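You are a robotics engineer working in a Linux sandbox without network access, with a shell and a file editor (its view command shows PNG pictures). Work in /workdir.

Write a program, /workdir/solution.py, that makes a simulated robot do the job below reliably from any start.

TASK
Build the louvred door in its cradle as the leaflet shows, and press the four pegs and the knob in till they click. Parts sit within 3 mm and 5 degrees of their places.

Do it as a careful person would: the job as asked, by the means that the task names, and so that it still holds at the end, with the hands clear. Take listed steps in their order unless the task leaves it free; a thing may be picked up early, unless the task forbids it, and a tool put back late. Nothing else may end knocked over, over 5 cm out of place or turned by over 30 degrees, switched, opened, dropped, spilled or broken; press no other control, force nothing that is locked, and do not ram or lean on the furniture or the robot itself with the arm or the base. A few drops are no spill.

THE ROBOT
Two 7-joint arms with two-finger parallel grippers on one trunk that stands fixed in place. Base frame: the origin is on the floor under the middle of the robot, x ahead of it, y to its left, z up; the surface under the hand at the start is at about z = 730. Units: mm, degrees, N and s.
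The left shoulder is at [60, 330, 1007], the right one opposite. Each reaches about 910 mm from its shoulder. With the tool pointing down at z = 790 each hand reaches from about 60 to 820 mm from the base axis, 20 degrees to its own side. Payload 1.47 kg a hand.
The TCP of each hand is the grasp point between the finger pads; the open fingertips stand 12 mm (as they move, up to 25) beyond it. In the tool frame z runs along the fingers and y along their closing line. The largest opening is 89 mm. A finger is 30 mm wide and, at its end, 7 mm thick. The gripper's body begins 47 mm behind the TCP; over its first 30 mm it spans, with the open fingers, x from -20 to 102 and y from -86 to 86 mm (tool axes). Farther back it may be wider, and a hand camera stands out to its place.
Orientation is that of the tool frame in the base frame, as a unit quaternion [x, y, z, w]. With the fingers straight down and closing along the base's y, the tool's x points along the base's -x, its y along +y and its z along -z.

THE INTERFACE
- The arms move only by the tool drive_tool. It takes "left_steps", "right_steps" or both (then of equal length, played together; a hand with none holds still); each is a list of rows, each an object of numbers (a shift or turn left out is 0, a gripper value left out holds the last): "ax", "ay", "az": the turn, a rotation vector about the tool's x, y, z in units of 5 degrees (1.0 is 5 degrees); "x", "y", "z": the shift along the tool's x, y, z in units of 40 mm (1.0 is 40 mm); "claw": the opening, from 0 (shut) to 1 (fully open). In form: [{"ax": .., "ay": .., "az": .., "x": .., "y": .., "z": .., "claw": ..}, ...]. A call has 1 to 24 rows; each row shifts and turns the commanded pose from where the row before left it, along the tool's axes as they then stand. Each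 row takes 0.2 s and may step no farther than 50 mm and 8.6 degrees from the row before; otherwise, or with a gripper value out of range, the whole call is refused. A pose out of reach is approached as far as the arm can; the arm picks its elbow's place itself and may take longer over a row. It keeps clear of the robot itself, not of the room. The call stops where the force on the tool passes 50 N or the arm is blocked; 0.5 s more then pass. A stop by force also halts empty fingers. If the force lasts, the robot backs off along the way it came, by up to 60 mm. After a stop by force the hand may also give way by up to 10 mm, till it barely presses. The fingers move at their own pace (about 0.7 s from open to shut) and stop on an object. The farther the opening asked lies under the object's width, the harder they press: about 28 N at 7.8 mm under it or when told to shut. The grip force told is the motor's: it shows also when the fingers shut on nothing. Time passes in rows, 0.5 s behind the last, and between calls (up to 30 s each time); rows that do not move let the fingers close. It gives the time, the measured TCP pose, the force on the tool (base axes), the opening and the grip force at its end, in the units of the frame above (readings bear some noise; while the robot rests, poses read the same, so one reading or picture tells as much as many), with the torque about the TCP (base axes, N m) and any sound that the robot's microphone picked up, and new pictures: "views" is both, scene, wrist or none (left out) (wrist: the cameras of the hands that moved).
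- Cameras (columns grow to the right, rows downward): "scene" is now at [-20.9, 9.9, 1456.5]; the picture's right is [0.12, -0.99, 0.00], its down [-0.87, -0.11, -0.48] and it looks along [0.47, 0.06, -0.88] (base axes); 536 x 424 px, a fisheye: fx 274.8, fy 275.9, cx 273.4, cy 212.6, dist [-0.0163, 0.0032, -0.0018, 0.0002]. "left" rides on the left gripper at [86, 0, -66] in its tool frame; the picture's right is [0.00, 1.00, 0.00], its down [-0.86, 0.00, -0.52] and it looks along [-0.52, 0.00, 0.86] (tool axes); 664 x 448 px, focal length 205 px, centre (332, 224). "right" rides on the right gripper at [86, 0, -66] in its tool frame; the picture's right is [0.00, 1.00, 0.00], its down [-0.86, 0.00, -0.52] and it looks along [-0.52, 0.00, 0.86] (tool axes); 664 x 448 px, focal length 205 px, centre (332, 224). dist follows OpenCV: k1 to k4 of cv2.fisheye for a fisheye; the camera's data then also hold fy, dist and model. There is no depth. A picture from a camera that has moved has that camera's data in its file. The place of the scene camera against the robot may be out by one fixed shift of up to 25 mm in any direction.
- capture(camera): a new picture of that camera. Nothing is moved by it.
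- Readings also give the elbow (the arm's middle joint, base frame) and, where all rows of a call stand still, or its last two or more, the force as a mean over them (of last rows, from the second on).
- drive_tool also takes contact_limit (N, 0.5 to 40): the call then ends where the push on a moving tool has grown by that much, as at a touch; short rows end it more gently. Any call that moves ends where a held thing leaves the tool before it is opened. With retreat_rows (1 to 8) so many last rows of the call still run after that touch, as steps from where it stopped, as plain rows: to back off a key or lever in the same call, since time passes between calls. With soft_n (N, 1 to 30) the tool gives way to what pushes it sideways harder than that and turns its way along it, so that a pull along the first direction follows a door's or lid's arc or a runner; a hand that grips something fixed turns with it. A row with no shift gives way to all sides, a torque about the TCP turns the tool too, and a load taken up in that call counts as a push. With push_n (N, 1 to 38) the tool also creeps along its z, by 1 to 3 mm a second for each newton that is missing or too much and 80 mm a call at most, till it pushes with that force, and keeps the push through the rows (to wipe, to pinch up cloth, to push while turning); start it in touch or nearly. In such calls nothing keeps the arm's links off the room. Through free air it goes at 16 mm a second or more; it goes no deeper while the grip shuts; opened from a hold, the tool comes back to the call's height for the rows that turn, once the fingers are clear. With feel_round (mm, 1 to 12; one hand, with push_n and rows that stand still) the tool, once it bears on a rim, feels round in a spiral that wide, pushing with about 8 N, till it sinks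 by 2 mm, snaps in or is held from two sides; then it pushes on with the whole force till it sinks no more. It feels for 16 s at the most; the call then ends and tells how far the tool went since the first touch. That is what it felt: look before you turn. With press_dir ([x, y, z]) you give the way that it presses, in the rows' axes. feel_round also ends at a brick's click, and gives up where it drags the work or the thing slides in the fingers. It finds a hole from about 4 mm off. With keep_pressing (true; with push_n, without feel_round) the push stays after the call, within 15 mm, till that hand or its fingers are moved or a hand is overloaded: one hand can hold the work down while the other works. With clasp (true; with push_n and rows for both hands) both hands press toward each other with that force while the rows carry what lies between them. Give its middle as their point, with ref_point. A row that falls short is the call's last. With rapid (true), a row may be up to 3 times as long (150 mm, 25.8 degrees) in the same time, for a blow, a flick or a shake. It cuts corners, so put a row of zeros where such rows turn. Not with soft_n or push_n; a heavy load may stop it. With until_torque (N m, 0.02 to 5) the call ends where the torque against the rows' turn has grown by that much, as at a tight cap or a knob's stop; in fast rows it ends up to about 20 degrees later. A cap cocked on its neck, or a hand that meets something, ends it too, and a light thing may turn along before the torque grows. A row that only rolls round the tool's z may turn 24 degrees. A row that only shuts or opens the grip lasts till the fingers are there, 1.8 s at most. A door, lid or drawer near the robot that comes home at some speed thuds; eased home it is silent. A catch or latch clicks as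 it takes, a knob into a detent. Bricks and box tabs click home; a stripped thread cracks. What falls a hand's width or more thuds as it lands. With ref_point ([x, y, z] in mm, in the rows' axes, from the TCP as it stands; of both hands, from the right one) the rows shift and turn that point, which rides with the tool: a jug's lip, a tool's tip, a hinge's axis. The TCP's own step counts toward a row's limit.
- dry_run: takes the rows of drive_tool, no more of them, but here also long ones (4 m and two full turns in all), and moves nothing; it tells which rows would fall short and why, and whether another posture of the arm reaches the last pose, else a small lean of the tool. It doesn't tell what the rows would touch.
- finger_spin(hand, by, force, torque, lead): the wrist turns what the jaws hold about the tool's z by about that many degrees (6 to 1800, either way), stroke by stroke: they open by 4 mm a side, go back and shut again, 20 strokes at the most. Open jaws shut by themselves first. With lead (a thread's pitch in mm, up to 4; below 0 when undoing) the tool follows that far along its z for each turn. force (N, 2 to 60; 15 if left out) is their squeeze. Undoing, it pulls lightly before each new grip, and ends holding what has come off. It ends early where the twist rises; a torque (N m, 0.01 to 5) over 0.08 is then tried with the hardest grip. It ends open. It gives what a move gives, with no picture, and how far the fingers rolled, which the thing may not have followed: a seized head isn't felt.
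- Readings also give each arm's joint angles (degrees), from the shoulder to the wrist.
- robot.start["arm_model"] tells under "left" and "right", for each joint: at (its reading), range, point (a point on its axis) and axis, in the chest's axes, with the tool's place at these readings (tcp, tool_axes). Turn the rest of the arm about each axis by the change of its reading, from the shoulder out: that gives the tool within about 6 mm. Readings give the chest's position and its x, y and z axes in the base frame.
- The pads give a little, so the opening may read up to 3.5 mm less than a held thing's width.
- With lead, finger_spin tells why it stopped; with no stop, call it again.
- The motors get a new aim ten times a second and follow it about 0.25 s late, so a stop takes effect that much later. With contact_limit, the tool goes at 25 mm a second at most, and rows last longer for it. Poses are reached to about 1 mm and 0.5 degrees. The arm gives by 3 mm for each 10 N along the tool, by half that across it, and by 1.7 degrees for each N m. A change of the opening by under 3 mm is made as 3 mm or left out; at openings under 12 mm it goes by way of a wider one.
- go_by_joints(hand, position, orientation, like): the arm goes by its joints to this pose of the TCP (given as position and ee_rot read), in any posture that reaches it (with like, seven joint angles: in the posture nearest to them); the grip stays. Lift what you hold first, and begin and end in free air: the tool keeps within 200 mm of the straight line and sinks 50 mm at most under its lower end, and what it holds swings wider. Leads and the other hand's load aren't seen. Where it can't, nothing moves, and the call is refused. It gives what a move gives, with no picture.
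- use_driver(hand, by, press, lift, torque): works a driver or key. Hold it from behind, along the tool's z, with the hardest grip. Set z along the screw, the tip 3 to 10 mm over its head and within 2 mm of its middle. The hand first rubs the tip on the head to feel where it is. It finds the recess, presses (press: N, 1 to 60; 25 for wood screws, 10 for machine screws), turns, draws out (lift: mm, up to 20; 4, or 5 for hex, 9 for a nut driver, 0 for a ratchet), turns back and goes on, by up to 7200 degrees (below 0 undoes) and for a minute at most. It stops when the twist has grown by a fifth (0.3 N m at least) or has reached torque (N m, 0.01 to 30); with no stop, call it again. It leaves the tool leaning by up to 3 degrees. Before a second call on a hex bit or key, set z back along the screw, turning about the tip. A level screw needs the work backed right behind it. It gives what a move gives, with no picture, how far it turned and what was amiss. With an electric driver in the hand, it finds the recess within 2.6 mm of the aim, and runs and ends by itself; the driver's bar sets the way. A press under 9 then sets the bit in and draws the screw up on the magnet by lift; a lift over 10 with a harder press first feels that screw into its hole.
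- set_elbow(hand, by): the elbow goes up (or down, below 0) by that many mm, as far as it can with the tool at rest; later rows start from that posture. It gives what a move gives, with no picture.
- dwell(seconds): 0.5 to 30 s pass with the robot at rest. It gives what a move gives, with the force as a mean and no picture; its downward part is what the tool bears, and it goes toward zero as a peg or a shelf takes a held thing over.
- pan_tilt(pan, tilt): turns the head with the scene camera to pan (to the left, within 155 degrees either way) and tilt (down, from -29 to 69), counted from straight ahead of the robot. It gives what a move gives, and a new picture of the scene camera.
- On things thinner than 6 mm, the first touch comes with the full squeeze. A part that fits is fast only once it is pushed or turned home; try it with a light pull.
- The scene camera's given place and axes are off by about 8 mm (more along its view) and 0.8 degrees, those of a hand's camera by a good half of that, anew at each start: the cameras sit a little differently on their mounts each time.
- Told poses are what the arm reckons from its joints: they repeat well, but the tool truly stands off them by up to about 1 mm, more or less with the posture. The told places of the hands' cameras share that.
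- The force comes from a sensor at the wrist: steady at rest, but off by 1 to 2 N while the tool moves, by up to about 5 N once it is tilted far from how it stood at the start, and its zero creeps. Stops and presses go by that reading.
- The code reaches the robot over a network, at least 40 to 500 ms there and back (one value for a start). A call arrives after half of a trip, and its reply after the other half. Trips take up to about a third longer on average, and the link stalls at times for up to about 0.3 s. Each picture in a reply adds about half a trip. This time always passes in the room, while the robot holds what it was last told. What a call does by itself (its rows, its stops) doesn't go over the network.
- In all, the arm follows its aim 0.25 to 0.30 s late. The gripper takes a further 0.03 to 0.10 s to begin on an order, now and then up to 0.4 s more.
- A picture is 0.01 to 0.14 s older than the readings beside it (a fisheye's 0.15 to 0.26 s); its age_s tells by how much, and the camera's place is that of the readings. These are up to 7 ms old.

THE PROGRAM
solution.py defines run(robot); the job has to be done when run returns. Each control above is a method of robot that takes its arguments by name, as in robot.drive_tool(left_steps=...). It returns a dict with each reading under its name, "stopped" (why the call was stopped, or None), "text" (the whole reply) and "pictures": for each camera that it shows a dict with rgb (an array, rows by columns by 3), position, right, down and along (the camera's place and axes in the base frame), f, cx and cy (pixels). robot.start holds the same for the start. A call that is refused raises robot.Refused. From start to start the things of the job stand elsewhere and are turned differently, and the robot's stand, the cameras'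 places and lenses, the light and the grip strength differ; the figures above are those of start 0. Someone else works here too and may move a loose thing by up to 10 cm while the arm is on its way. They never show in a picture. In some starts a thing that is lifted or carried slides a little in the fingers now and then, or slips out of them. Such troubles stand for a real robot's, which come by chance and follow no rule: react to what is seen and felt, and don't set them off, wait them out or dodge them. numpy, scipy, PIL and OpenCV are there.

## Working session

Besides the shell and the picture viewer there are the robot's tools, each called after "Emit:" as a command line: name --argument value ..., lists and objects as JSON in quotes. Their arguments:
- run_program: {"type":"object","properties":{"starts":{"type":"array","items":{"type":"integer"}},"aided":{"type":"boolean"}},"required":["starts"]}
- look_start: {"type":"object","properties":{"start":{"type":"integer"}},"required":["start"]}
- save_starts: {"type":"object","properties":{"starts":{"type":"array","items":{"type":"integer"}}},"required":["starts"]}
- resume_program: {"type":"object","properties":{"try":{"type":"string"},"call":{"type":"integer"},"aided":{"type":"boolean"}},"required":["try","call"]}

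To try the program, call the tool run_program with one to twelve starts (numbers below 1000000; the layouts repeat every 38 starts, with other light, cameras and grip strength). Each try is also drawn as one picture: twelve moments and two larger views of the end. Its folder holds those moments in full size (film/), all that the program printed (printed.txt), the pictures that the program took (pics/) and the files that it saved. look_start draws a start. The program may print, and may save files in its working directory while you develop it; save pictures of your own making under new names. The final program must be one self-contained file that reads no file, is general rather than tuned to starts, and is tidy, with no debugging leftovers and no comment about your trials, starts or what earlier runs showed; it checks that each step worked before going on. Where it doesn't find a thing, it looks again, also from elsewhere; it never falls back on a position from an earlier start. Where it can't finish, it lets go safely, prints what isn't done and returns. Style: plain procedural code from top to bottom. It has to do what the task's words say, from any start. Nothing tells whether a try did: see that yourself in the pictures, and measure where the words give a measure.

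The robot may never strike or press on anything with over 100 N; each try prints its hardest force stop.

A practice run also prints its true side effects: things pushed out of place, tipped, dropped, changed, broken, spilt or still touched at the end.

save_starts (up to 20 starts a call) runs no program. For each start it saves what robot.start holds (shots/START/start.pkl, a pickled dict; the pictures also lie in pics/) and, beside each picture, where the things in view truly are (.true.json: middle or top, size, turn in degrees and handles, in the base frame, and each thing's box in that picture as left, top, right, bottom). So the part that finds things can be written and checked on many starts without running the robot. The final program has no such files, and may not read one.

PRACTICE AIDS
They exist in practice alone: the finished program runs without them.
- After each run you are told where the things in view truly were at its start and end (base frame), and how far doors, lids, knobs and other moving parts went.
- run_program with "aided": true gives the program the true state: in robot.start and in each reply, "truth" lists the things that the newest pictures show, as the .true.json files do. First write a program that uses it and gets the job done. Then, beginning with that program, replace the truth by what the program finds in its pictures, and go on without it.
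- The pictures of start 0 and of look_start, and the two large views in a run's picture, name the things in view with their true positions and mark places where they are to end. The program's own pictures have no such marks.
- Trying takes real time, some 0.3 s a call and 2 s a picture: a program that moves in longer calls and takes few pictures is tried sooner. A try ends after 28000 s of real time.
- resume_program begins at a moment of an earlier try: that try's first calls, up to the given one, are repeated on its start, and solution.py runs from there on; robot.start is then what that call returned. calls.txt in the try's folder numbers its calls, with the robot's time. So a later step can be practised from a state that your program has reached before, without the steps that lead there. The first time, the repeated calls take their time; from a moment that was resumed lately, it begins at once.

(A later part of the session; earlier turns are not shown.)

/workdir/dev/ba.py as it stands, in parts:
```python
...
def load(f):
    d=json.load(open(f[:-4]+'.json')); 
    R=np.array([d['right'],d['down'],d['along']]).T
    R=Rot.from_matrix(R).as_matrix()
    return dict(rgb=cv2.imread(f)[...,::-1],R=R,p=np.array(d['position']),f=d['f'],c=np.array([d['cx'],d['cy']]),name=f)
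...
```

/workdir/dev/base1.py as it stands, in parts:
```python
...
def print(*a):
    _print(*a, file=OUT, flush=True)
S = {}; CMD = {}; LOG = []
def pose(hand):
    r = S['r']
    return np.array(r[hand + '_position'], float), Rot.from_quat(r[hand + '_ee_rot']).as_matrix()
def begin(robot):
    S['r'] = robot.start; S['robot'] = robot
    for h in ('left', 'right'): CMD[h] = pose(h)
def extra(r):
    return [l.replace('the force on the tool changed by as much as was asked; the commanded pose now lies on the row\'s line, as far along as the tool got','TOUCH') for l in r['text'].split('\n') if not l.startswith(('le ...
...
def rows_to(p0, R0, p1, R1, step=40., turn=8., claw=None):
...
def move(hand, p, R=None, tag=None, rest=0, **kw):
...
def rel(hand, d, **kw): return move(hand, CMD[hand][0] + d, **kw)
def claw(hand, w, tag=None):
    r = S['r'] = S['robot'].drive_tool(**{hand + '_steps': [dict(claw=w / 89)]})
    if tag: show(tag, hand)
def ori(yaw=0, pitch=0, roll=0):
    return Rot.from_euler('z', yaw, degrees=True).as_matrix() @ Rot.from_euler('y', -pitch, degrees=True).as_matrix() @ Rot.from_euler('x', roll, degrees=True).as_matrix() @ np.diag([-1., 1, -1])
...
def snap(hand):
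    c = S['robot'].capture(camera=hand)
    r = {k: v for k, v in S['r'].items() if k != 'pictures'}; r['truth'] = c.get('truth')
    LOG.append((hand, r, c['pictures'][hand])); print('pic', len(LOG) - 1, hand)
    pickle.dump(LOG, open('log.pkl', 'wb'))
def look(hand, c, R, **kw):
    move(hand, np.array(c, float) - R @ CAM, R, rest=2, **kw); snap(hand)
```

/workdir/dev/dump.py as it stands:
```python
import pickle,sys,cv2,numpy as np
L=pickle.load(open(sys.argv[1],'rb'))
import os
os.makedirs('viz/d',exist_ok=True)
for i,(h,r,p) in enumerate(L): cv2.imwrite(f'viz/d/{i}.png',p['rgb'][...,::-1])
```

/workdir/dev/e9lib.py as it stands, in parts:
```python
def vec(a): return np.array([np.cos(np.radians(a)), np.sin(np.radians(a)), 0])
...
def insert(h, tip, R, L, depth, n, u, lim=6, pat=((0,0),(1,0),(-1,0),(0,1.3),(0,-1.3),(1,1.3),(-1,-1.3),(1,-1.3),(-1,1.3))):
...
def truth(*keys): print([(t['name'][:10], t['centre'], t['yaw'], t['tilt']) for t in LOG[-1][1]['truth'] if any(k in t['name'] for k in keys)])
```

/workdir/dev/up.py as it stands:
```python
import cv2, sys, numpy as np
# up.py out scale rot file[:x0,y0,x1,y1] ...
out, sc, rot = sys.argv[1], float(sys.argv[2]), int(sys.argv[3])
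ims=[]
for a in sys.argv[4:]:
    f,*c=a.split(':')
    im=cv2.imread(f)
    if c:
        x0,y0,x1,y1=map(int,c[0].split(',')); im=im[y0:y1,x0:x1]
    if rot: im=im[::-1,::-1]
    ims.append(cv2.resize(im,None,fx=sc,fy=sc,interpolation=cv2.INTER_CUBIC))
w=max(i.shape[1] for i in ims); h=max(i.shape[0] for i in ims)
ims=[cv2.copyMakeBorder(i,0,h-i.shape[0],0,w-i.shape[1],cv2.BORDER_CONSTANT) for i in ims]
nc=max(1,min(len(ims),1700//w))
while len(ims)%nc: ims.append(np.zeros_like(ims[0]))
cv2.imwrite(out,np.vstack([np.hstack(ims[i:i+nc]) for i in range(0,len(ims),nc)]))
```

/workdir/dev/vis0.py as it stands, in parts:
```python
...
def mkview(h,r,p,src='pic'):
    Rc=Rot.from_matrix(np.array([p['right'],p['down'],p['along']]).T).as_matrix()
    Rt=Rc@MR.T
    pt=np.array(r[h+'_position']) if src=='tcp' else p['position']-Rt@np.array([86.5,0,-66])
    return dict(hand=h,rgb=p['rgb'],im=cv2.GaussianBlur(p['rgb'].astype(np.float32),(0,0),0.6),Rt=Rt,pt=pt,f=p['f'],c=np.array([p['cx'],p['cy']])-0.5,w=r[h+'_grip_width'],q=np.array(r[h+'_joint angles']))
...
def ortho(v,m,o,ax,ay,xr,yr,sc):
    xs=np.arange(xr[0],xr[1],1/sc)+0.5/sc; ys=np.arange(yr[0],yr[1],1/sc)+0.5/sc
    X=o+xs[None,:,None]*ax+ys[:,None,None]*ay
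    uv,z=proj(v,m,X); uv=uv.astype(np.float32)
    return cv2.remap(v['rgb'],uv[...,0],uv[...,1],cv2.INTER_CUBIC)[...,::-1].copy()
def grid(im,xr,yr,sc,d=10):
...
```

View /workdir/viz/a.png

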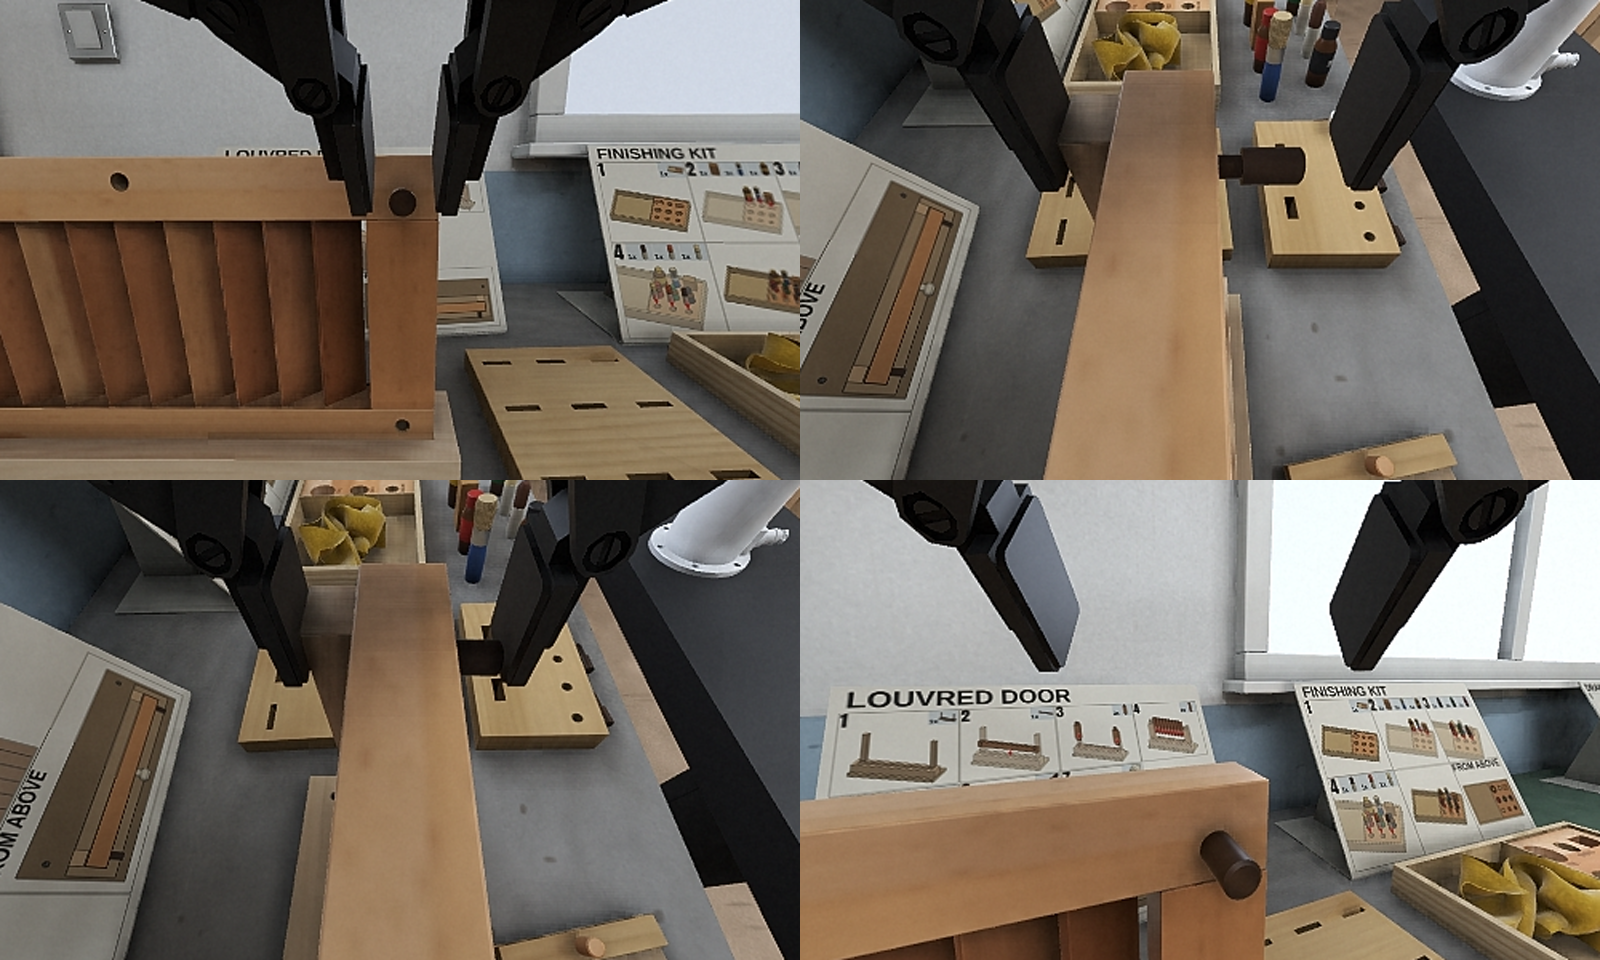

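```bash
cd /workdir
tail -1 runs/018_start0/calls.txt; python3 - <<'E'
import pickle,glob
L=pickle.load(open('/workdir/runs/016_start0/log.pkl','rb'))
print([t for t in L[0][1]['truth'] if 'knob' in t['name']])
for f in sorted(glob.glob('/workdir/runs/009_*/log.pkl')):
    L=pickle.load(open(f,'rb')); print(f[19:28],L[-1][1]['left_finger_force'],L[-1][1]['right_finger_force'],end='; ')
E
python3 dev/dump.py runs/006_start0/log.pkl; python3 dev/up.py viz/a.png 1.25 1 viz/d/{8,10}.png
```

```text
355 604.8 s capture
[{'name': 'knob stile', 'centre': [492.0, 210.0, 951.0], 'size': [340.0, 34.0, 28.0], 'yaw': -90.0, 'tilt': 90, 'foot_top_z': [934.0, 968.0]}]
tart0/log 22.5 22.9; tart1/log 22.2 20.6; tart15/lo 22.2 23.1; tart17/lo 22.6 22.7; tart18/lo 23.0 22.6; tart19/lo 21.1 22.1; tart23/lo 20.8 19.2; tart30/lo 18.1 19.2; tart33/lo 22.7 22.9; tart35/lo 22.7 22.4; tart6/log 18.1 20.6; tart7/log 22.8 23.0; 
```

View /workdir/viz/a.png

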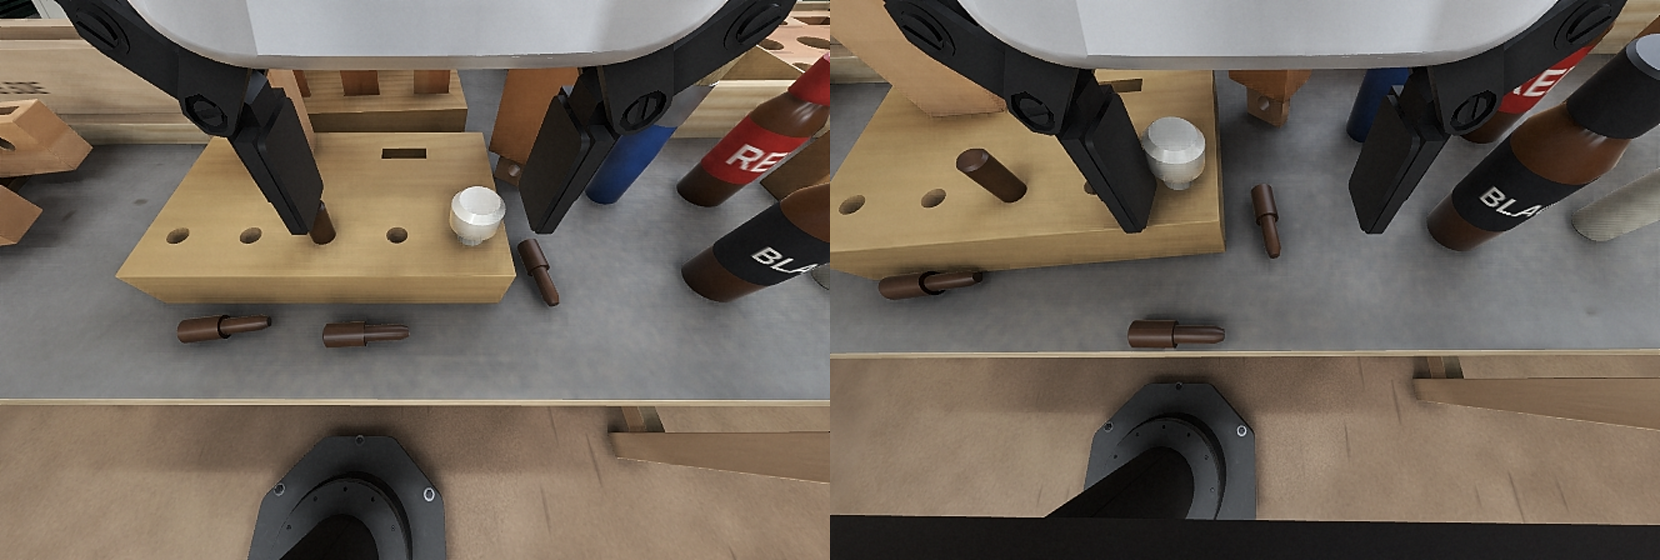

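```bash
cd /workdir; python3 - <<'E'
import pickle,glob
for f in ['runs/012_start0/log.pkl','runs/013_start0/log.pkl','runs/015_start0/log.pkl','runs/016_start0/log.pkl']:
    for l in pickle.load(open(f,'rb')):
        k=[t for t in l[1]['truth'] if 'white' in t['name']]
        if k: print(k)
E
python3 dev/up.py viz/a.png 8 1 viz/d/8.png:240,240,330,310 viz/d/10.png:350,260,440,370
cat > dev/e15.py <<'E'
def push(h, p, R, X, depth, tag):
    for dy, dz in ((0, 0), (0, -1.3), (1.3, 0), (-1.3, 0), (0, 1.3), (1.3, -1.3), (-1.3, -1.3), (1.3, 1.3), (-1.3, 1.3), (0, -2.6), (0, 2.6)):
        g = p + dy * np.cross(Z, X) + dz * Z; c = g.copy()
        for k in range(3):
            move(h, c - 10 * X, R); move(h, c - 3 * X, step=4); e = g - 3 * X - pose(h)[0]; e -= X * (e @ X)
            if np.linalg.norm(e) < .5: break
            c += e * .8
        r = S['r'] = S['robot'].drive_tool(**{h + '_steps': rows_to(c - 3 * X, R, c + depth * X, R, step=2)}, contact_limit=4)
        q = pose(h)[0]; print(tag, dy, dz, q - p, r[h + '_force']); CMD[h] = (c + X * ((q - c) @ X), R)
        if (q - p) @ X > 6: break
    else: raise SystemExit
    while (CMD[h][0] - p) @ X < depth:
        r = rel(h, 1.5 * X); print('   ', pose(h)[0] - p, r[h + '_force'])
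        if r[h + '_force'][0] < -5: break
def run(robot):
    begin(robot); h = 'right'; X = vec(0); Y = vec(90)
    move(h, [350, -100, 1000], ori(-90, 0), claw=20 / 89); R = ori(-172, 15); move(h, [320, -229, 900], R)
    d = vec(-172); k = np.array([15, 0, 24.9]); K = np.array([312, -229, 731.]) - 25 * d; p = K - R @ k
    move(h, p + 30 * Z, R, rest=2); snap(h); move(h, p - 4 * Z, step=3, contact_limit=3, tag='table'); print('corner', pose(h)[0] + R @ k)
    CMD[h] = (np.r_[p[:2], pose(h)[0][2]], R); rel(h, 0.7 * Z); claw(h, 0, 'grip'); q, Q = pose(h); tip = Q.T @ (np.array([312, -229, 736.]) + 21 * d - q); print(tip)
    rel(h, 60 * Z, step=15, rest=2); snap(h); move(h, [380, -100, 900], ori(-90, 15)); R = ori(0, 15); move(h, [400, 60, 860], R)
    p = np.array([477.8, 60, 802.]) - R @ tip; move(h, p - 15 * X, rest=2); snap(h)
    push(h, p, R, X, 14, 'peg')
    claw(h, 20); rel(h, -25 * X + 10 * Z, step=10, rest=2); snap(h); truth('peg')
    R = ori(-90, 0) ; R = Rot.from_euler('x', 75, degrees=True).as_matrix() @ R; print(R[:, 2], R[:, 0])
    c = np.array([490, 60, 802.]) - 9 * R[:, 2]
    move(h, [420, -20, 900], ori(-45, 0), claw=1); move(h, c - 60 * R[:, 2] + 20 * Z, R, rest=2, tag='side'); print(S['r']['right_joint angles']); snap(h)
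    move(h, c - 30 * R[:, 2]); move(h, c, step=5, contact_limit=4, tag='in')
    for w in (76, 72, 68, 64, 0):
        claw(h, w); r = S['r']; print(w, r['right_grip_width'], r['right_finger_force'], r['right_force'], extra(r))
    snap(h); claw(h, 89); rel(h, -60 * R[:, 2], rest=2); snap(h); truth('peg', 'stile')
    move(h, [400, -60, 950], ori(-90), claw=40 / 89)
    R = ori(-180, -45); k = np.array([-15, 0, 24.8]); p = np.array([320, -186, 770.]) - R @ k
    move(h, p + 60 * Z, R, rest=2); snap(h); move(h, p, step=5, contact_limit=4, rest=2, tag='at'); claw(h, 0, 'grip'); q, Q = pose(h); tip = Q.T @ (np.array([320, -186, 746.]) - q)
    rel(h, 40 * Z, step=10); move(h, [350, 0, 950]); move(h, [350, 100, 960], ori(-90, 0, 0)); R = ori(0, 45)
    p = np.array([477.8, 210, 955.]) - R @ tip; move(h, p - 20 * X, R, rest=2); snap(h)
    push(h, p, R, X, 12, 'knob'); claw(h, 36); rel(h, -30 * X + 10 * Z, step=10, rest=2); snap(h)
    move(h, [420, 150, 1000], ori(-45, 20), claw=1); c = np.array([476, 205, 966.]); move(h, c + 25 * Z, ori(-90)); move(h, c, step=10, contact_limit=4, tag='down'); snap(h)
    for w in (76, 72, 68, 64, 60, 56, 52, 0):
        claw(h, w); r = S['r']; print(w, r['right_grip_width'], r['right_finger_force'], r['right_force'], extra(r))
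    snap(h); claw(h, 89); rel(h, 25 * Z); look(h, (380, 150, 1000), ori(-20, 50))
E
cat dev/base1.py dev/e9lib.py dev/e15.py > solution.py
```

```text
[{'name': 'white knob', 'centre': [320.0, -186.0, 766.0], 'size': [24.0, 24.0, 33.0], 'yaw': 90.0, 'tilt': 0, 'foot_top_z': [750.0, 783.0]}]
[{'name': 'white knob', 'centre': [320.0, -186.0, 766.0], 'size': [24.0, 24.0, 33.0], 'yaw': 90.0, 'tilt': 0, 'foot_top_z': [750.0, 783.0]}]
[{'name': 'white knob', 'centre': [320.0, -186.0, 766.0], 'size': [24.0, 24.0, 33.0], 'yaw': 90.0, 'tilt': 0, 'foot_top_z': [750.0, 783.0]}]
[{'name': 'white knob', 'centre': [320.0, -186.0, 766.0], 'size': [24.0, 24.0, 33.0], 'yaw': 90.0, 'tilt': 0, 'foot_top_z': [750.0, 783.0]}]
[{'name': 'white knob', 'centre': [320.0, -186.0, 766.0], 'size': [24.0, 24.0, 33.0], 'yaw': 90.0, 'tilt': 0, 'foot_top_z': [750.0, 783.0]}]
[{'name': 'white knob', 'centre': [320.0, -186.0, 766.0], 'size': [24.0, 24.0, 33.0], 'yaw': 90.0, 'tilt': 0, 'foot_top_z': [750.0, 783.0]}]
```

View /workdir/viz/a.png

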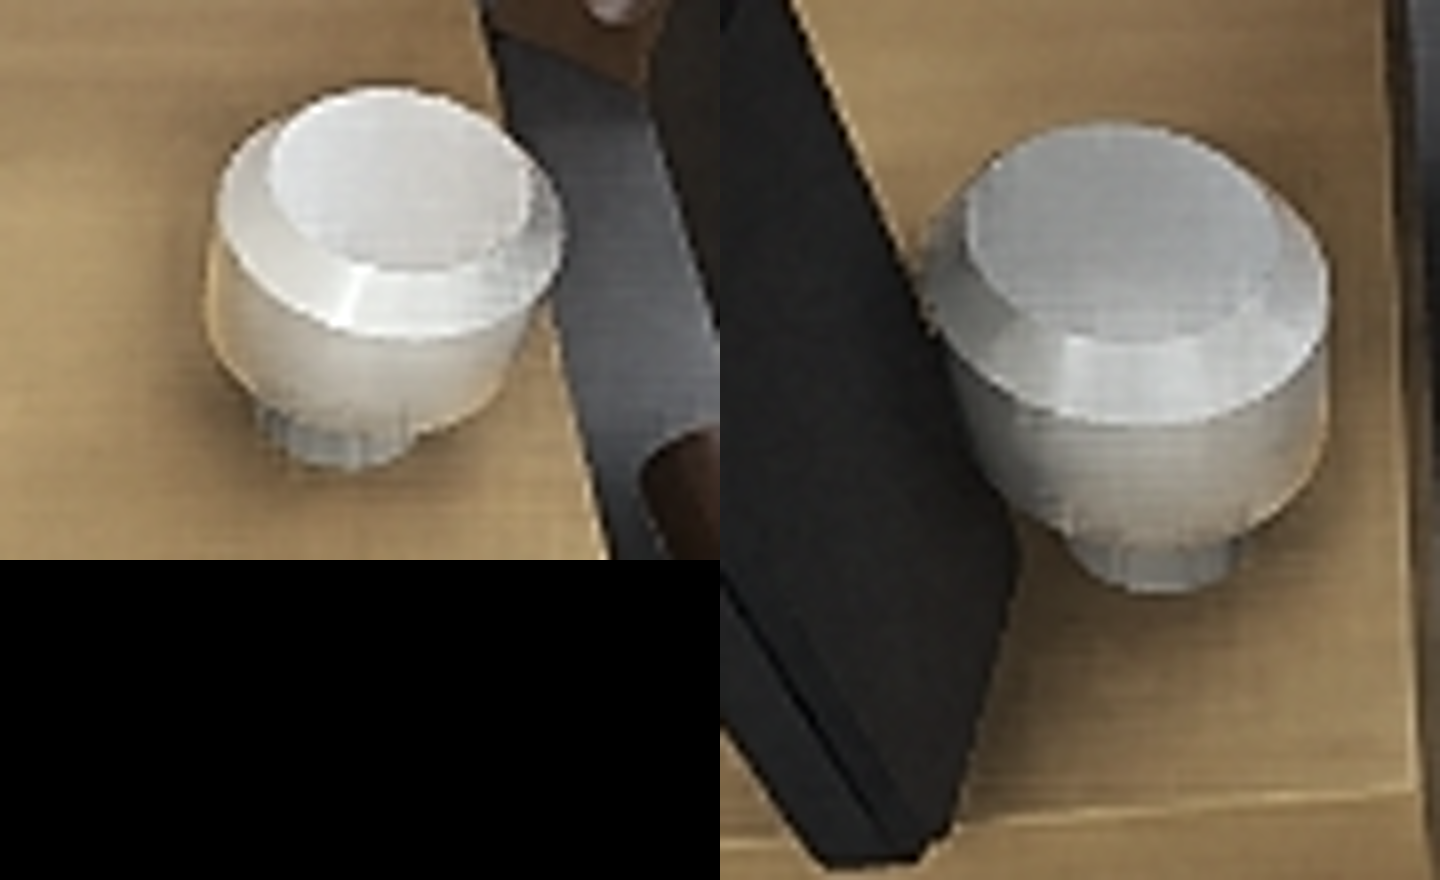

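```bash
cd /workdir; sed -i 's/-186, 770\./-186, 764./; s/-186, 746\./-186, 750./; s/push(h, p, R, X, 12, .knob.)/push(h, p, R, X, 10, "knob")/; s/c = np.array(\[476, 205, 966.\])/c = np.array([481, 205, 966.])/' dev/e15.py; cat dev/base1.py dev/e9lib.py dev/e15.py > solution.py
```

```text
(no output)
```

Emit:
resume_program --try "018_start0" --call 355 --aided true

```text
start 0: the program ran to its end; ended at 717 s after 72 calls; force stops 0; side effects: none; picture: runs/019_start0/film.png
truly, at the start (base frame, mm): hinge stile middle [377.0, 256.0, 763.0], turned -80.0 degrees; knob stile middle [310.0, 244.0, 763.0], turned -80.0 degrees; tenoned rail middle [390.0, -70.0, 820.0], turned -90.0 degrees; tenoned rail middle [401.0, -232.0, 814.0], turned -127.0 degrees; louvre slat middle [482.0, -51.0, 808.0], turned -87.0 degrees; louvre slat middle [485.0, -111.0, 808.0], turned -87.0 degrees; louvre slat middle [488.0, -171.0, 808.0], turned -87.0 degrees; louvre slat middle [552.0, -48.0, 808.0], turned -87.0 degrees; louvre slat middle [555.0, -108.0, 808.0], turned -87.0 degrees; louvre slat middle [558.0, -168.0, 808.0], turned -87.0 degrees; louvre slat middle [622.0, -45.0, 808.0], turned -87.0 degrees; louvre slat middle [625.0, -105.0, 808.0], turned -87.0 degrees; louvre slat middle [628.0, -165.0, 808.0], turned -87.0 degrees; walnut peg middle [276.0, -133.0, 736.0], turned -87.0 degrees; walnut peg middle [279.0, -60.0, 736.0], turned -83.0 degrees; walnut peg middle [320.0, -110.0, 759.0], turned 90.0 degrees
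truly, at the end (base frame, mm): hinge stile middle [500.0, 211.0, 797.0], turned -87.0 degrees; knob stile middle [500.0, 211.0, 951.0], turned -87.0 degrees; tenoned rail middle [494.0, 360.0, 874.0], turned -87.0 degrees; tenoned rail middle [507.0, 61.0, 874.0], turned -87.0 degrees; louvre slat middle [495.0, 322.0, 868.0], turned -52.0 degrees; louvre slat middle [497.0, 294.0, 868.0], turned -52.0 degrees; louvre slat middle [498.0, 266.0, 868.0], turned -52.0 degrees; louvre slat middle [499.0, 238.0, 868.0], turned -52.0 degrees; louvre slat middle [500.0, 210.0, 868.0], turned -52.0 degrees; louvre slat middle [502.0, 183.0, 868.0], turned -52.0 degrees; louvre slat middle [503.0, 155.0, 868.0], turned -52.0 degrees; louvre slat middle [504.0, 127.0, 868.0], turned -52.0 degrees; louvre slat middle [505.0, 99.0, 868.0], turned -52.0 degrees; walnut peg middle [276.0, -133.0, 736.0], turned -87.0 degrees; walnut peg middle [494.0, 60.0, 946.0], turned -87.0 degrees; walnut peg middle [312.0, -229.0, 736.0], turned -172.0 degrees
```

```bash
cd /workdir; grep -v ^pic runs/019_start0/out.txt | cut -c1-170 | head -70; python3 dev/dump.py runs/019_start0/log.pkl; python3 dev/up.py viz/a.png 1.05 1 viz/d/{0,1,2,3,4,5,6,7,8,9,10,12}.png:130,80,530,380
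```

```text
table t=615.0 [ 329.4 -225.1  777.2] F=[-0.2, 0.0, 0.6] M=[0.0, -0.03, 0.01] w=19.6/0.0 dp=[ 0.61  1.54 22.27] dr=[ 0.37 -0.11  0.05] stopped in row 6 (right hand): TOUCH
corner [ 337.37 -223.98  749.27]
grip t=617.2 [ 329.5 -225.2  778.3] F=[-0.2, 0.3, 0.3] M=[-0.04, -0.05, 0.03] w=0.0/22.8 dp=[0.71 1.44 0.4 ] dr=[ 0.36 -0.11 -0.06]
[-26.73   1.62  50.83]
peg 0 0 [14.38 -1.28 -2.08] [-6.7, 1.1, 1.9]
[('walnut peg', [276.0, -133.0, 736.0], -87.0, 90), ('walnut peg', [312.0, -229.0, 736.0], -172.0, 90)]
[ 0.    0.97 -0.26] [-0.    0.26  0.97]
side t=646.1 [492.2  -9.1 836.9] F=[-1.3, 2.6, 0.9] M=[-0.23, -0.06, -0.18] w=88.8/0.1 dp=[ 2.2  -2.45 -2.96] dr=[ 0.23  0.91 -0.52]
[19.8, 29.1, -6.1, 124.8, 97.7, 73.0, -151.7]
in t=649.0 [492.6  21.8 810.2] F=[-1.4, 1.2, 2.6] M=[-0.19, -0.11, -0.15] w=88.8/0.0 dp=[  2.6  -29.51   5.87] dr=[ 0.3   0.75 -0.45] stopped in row 3 (right hand): TOUCH
76 76.8 3.4 [1.9, -1.7, 4.9] []
72 73.2 2.8 [2.0, -2.3, 5.9] []
68 69.6 3.3 [2.5, -3.5, 6.2] []
64 64.8 3.8 [3.1, -4.3, 6.2] []
0 0.0 21.5 [-3.0, -9.3, 10.7] []
[('hinge stil', [500.0, 211.0, 797.0], -87.0, 90), ('knob stile', [500.0, 211.0, 951.0], -87.0, 90), ('walnut peg', [276.0, -133.0, 736.0], -87.0, 90), ('walnut peg', [31
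at t=671.7 [ 312.5 -185.6  793.4] F=[0.5, -0.4, 0.0] M=[0.03, 0.04, 0.03] w=39.6/0.1 dp=[-0.57  0.4   1.26] dr=[-0.3   0.23  0.12]
grip t=672.9 [ 312.5 -185.7  793.4] F=[0.4, -0.5, 0.0] M=[0.04, 0.02, 0.05] w=24.0/27.9 dp=[-0.57  0.3   1.26] dr=[-0.3   0.23  0.12]
knob 0 0 [10.67  0.09  0.23] [0.7, 0.6, 0.3]
down t=700.2 [480.2 204.8 965.7] F=[-0.4, 0.2, 0.8] M=[-0.02, -0.05, -0.01] w=88.8/0.0 dp=[-0.8 -0.2 -0.3] dr=[-0.08  0.24  0.16]
76 76.0 0.0 [-0.2, 0.5, 0.4] []
72 72.0 0.0 [-0.3, 0.5, 0.5] []
68 68.0 0.0 [0.1, 0.7, 0.3] []
64 64.0 0.4 [-0.1, 0.1, 0.4] []
60 60.4 0.0 [-0.1, 0.4, 0.5] []
56 56.4 0.6 [-0.2, 0.0, 0.3] []
52 52.4 0.1 [-0.2, 0.2, 0.3] []
0 29.6 27.7 [2.5, -1.2, 1.5] []
```

View /workdir/viz/a.png

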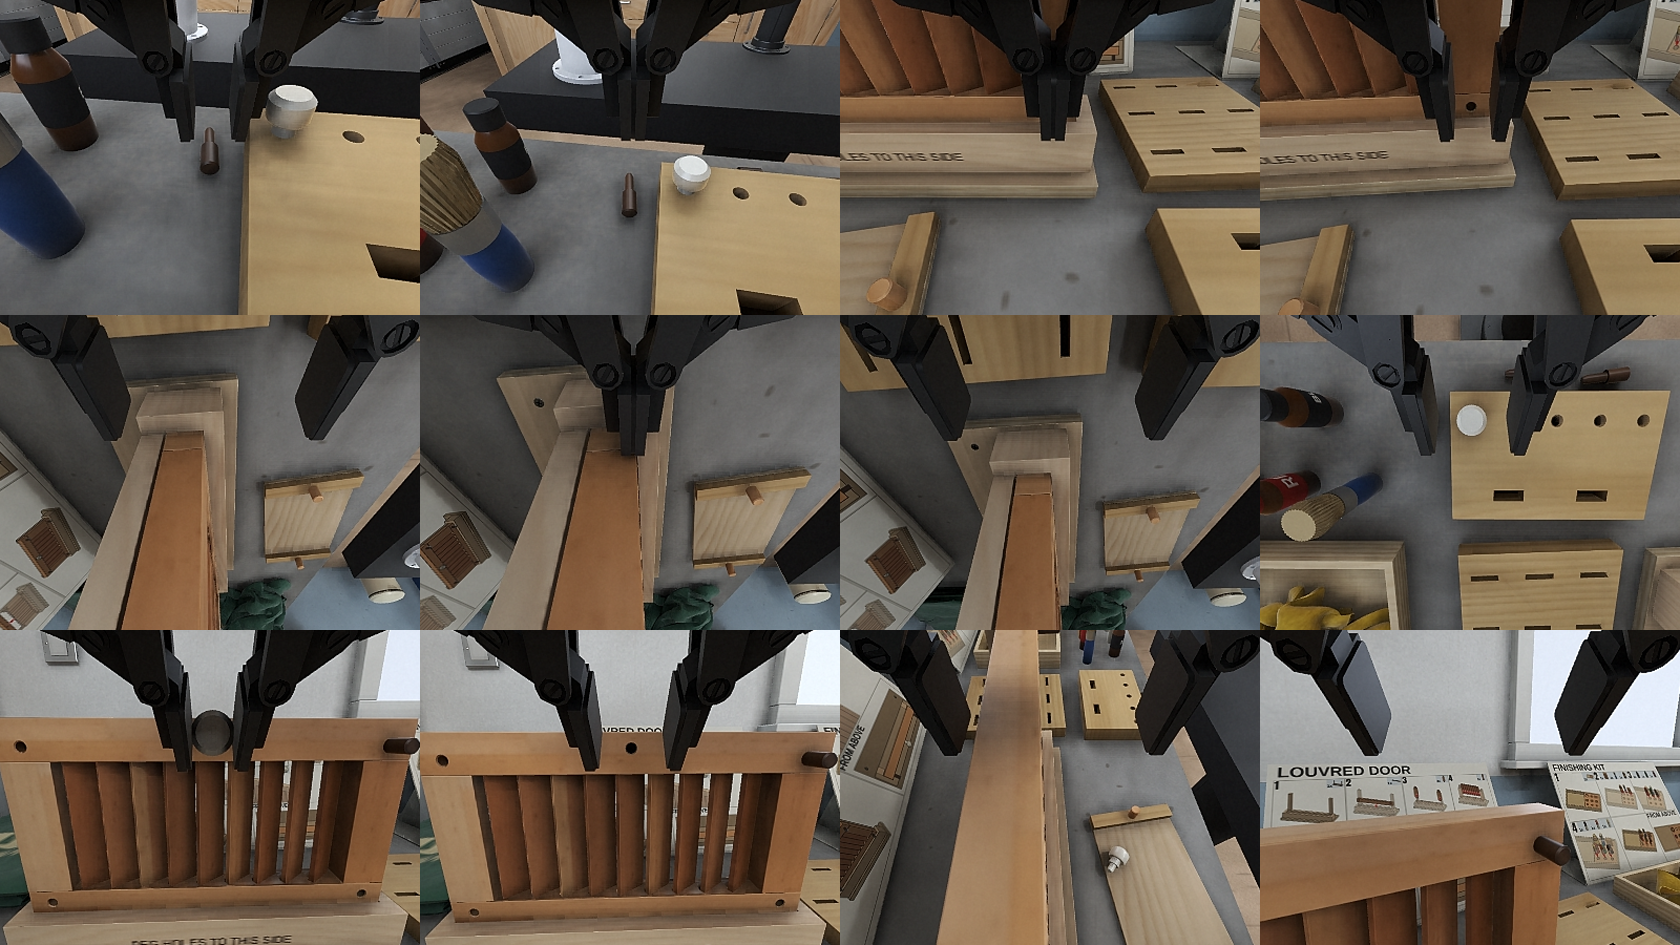

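```bash
cd /workdir
cat > dev/g1.py <<'E'
import sys; sys.path.insert(0,'dev')
from vis0 import *
m=np.array([-2.8,1.65,-1.5,.04,.43,.16])
L=pickle.load(open('runs/015_start0/log.pkl','rb'))
v=mkview(*L[0],'tcp'); v['rgb']=np.clip((v['rgb']/255.)**0.5*255,0,255).astype(np.uint8)
ims=[]
for x in (15,9):
    xr,yr=(-10,70),(-70,35)
    ims.append(grid(ortho(v,m,v['pt']+v['Rt']@[x,0,0],v['Rt'][:,1],v['Rt'][:,2],xr,yr,6),xr,yr,6))
# left gripper seen by right camera
v=mkview(*L[3],'tcp'); v['rgb']=np.clip((v['rgb']/255.)**0.5*255,0,255).astype(np.uint8); r=L[3][1]
p=np.array(r['left_position']); R=Rot.from_quat(r['left_ee_rot']).as_matrix(); print(R,p)
xr,yr=(-40,40),(-70,35)
ims.append(grid(ortho(v,m,p+R@[0,21,0],R[:,0],R[:,2],xr,yr,6),xr,yr,6))
cv2.imwrite('viz/a.png',np.hstack(ims))
ims=[]
for y in (0,40):
    xr,yr=(-80,120),(-260,0)
    ims.append(grid(ortho(v,m,p+R@[0,y,0],R[:,0],R[:,2],xr,yr,3),xr,yr,3,20))
cv2.imwrite('viz/b.png',np.hstack(ims))
E
python3 dev/g1.py
```

```text
[[-0. -1.  0.]
 [-1. -0. -0.]
 [ 0. -0. -1.]] [492.1 210.2 975. ]
```

View /workdir/viz/a.png

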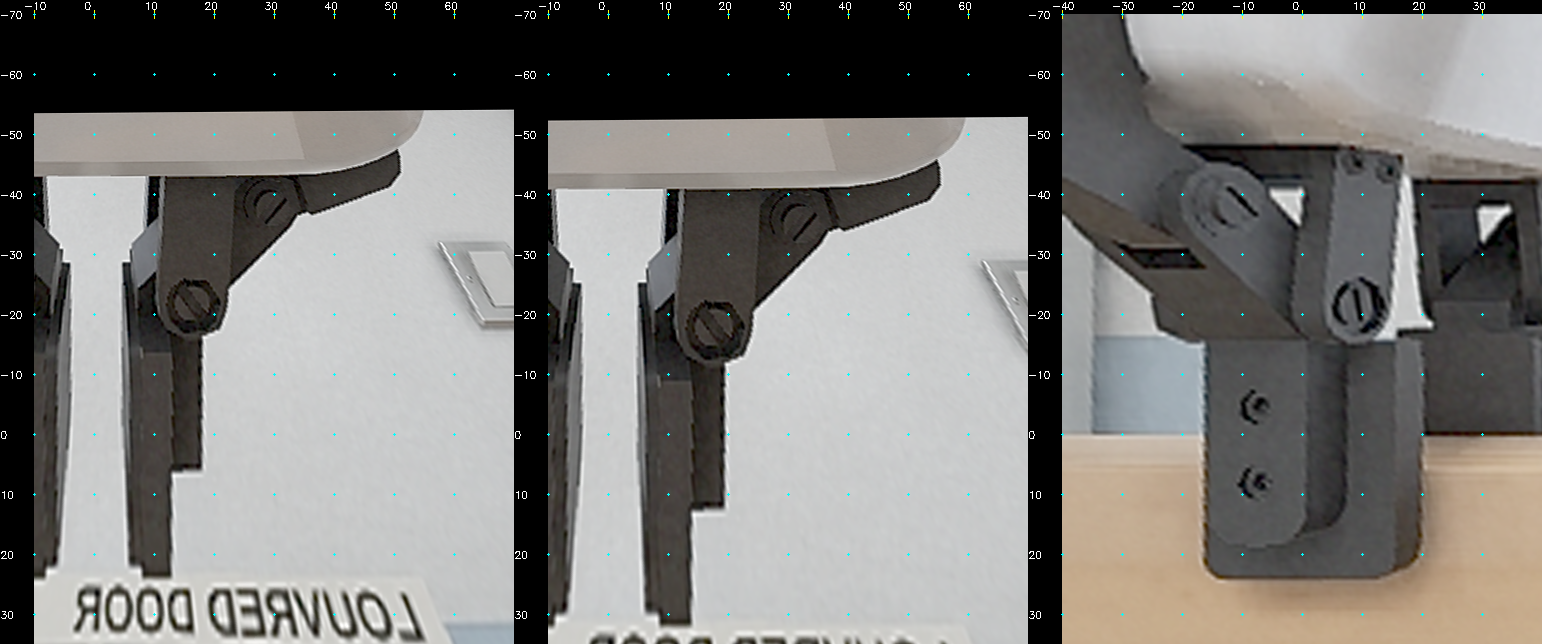

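View /workdir/viz/b.png

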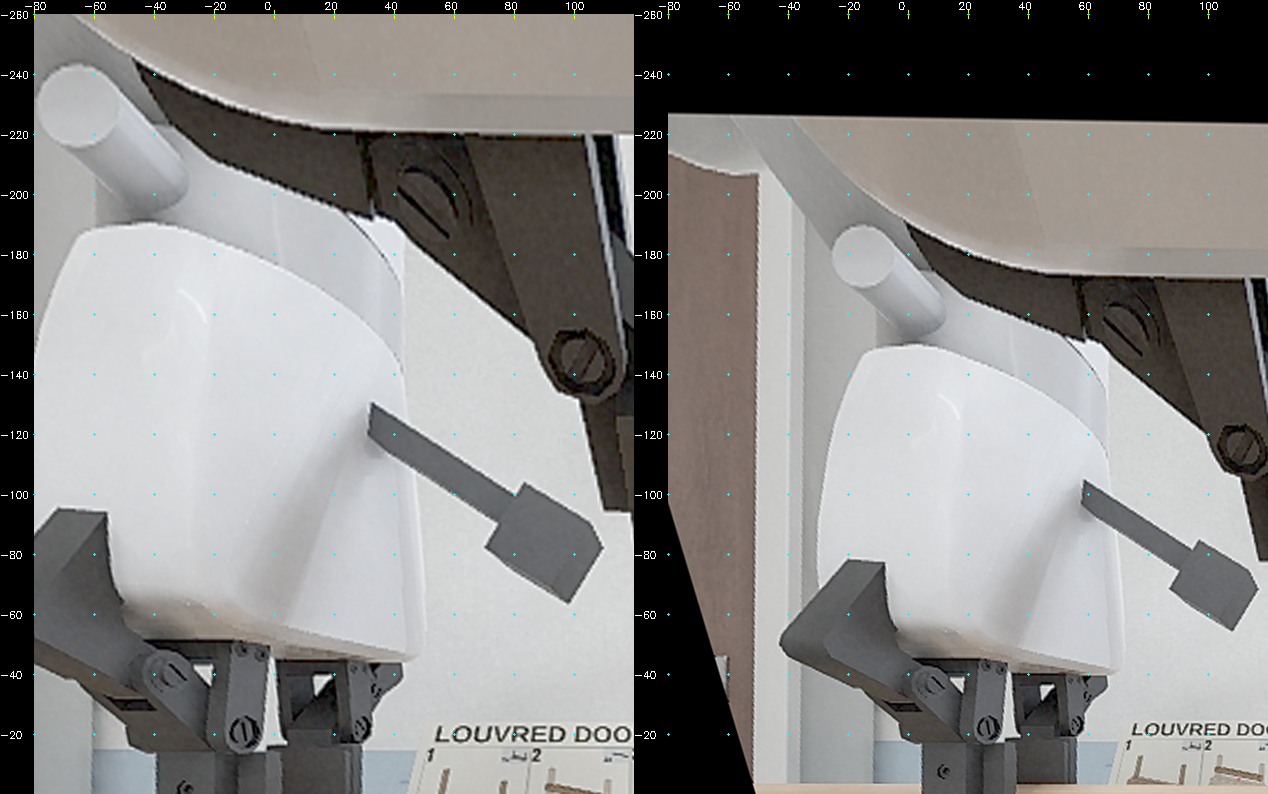

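```bash
cd /workdir
python3 dev/dump.py runs/015_start0/log.pkl; cp viz/d/0.png viz/p0.png;  python3 dev/dump.py runs/019_start0/log.pkl; python3 dev/up.py viz/a.png 5 1 viz/p0.png:170,40,340,150 viz/d/10.png:190,130,360,240; python3 - <<'E'
import json,glob,numpy as np
for s in range(38):
    T={}
    for f in glob.glob(f'/workdir/shots/{s}/pics/*.true.json'):
        d=json.load(open(f)); d=d if isinstance(d,list) else d.get('things',d)
        for t in d: T[(t['name'],tuple(t['centre']))]=t
    T=list(T.values())
    f=lambda t:'%d,%d,%d y%d t%d'%(*t['centre'],t['yaw'],t['tilt'])
    r=[t for t in T if 'rail' in t['name']]; p=[t for t in T if 'peg' in t['name'] and t['centre'][2] not in (736,759)]
    sl=[t for t in T if 'slat' in t['name']]; st=[t for t in T if 'stile' in t['name']]
    odd=[t for t in r if t['centre'][2]!=820]+p+[t for t in sl if t['centre'][2] not in(808,809) or t['tilt']]+[t for t in st if t['centre'][2]!=763 or abs(t['yaw']+90)>15]
    if odd: print(s,len(sl),[f(t) for t in r if t not in odd],[t['name'][-4:]+' '+f(t) for t in odd])
E
```

```text
0 9 ['390,-70,820 y-90 t0'] ['rail 401,-232,814 y-127 t0']
6 9 ['340,30,820 y-90 t0'] ['rail 382,-85,750 y-95 t90']
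7 9 ['415,-124,820 y0 t0'] ['rail 469,-267,744 y81 t90']
15 9 ['444,-115,820 y-91 t0'] ['rail 478,-224,769 y180 t90']
17 9 ['490,-20,820 y-90 t0'] ['rail 535,-256,744 y179 t90']
18 9 ['440,-120,820 y-90 t0'] ['rail 378,-308,764 y-169 t69']
19 9 [] ['rail 504,-229,810 y-76 t23', 'rail 407,-399,750 y30 t90', 'slat 538,-201,809 y-89 t3']
22 9 ['440,-20,820 y-90 t0'] ['rail 381,-185,744 y-81 t90']
23 9 ['390,-120,820 y-90 t0'] ['rail 404,-290,744 y-79 t90']
26 9 ['340,30,820 y-90 t0'] ['rail 360,-139,814 y-152 t0']
30 9 ['440,-20,820 y-90 t0'] ['rail 435,-263,750 y146 t90']
31 9 ['490,-70,820 y-90 t0'] ['rail 451,-238,744 y97 t90']
```

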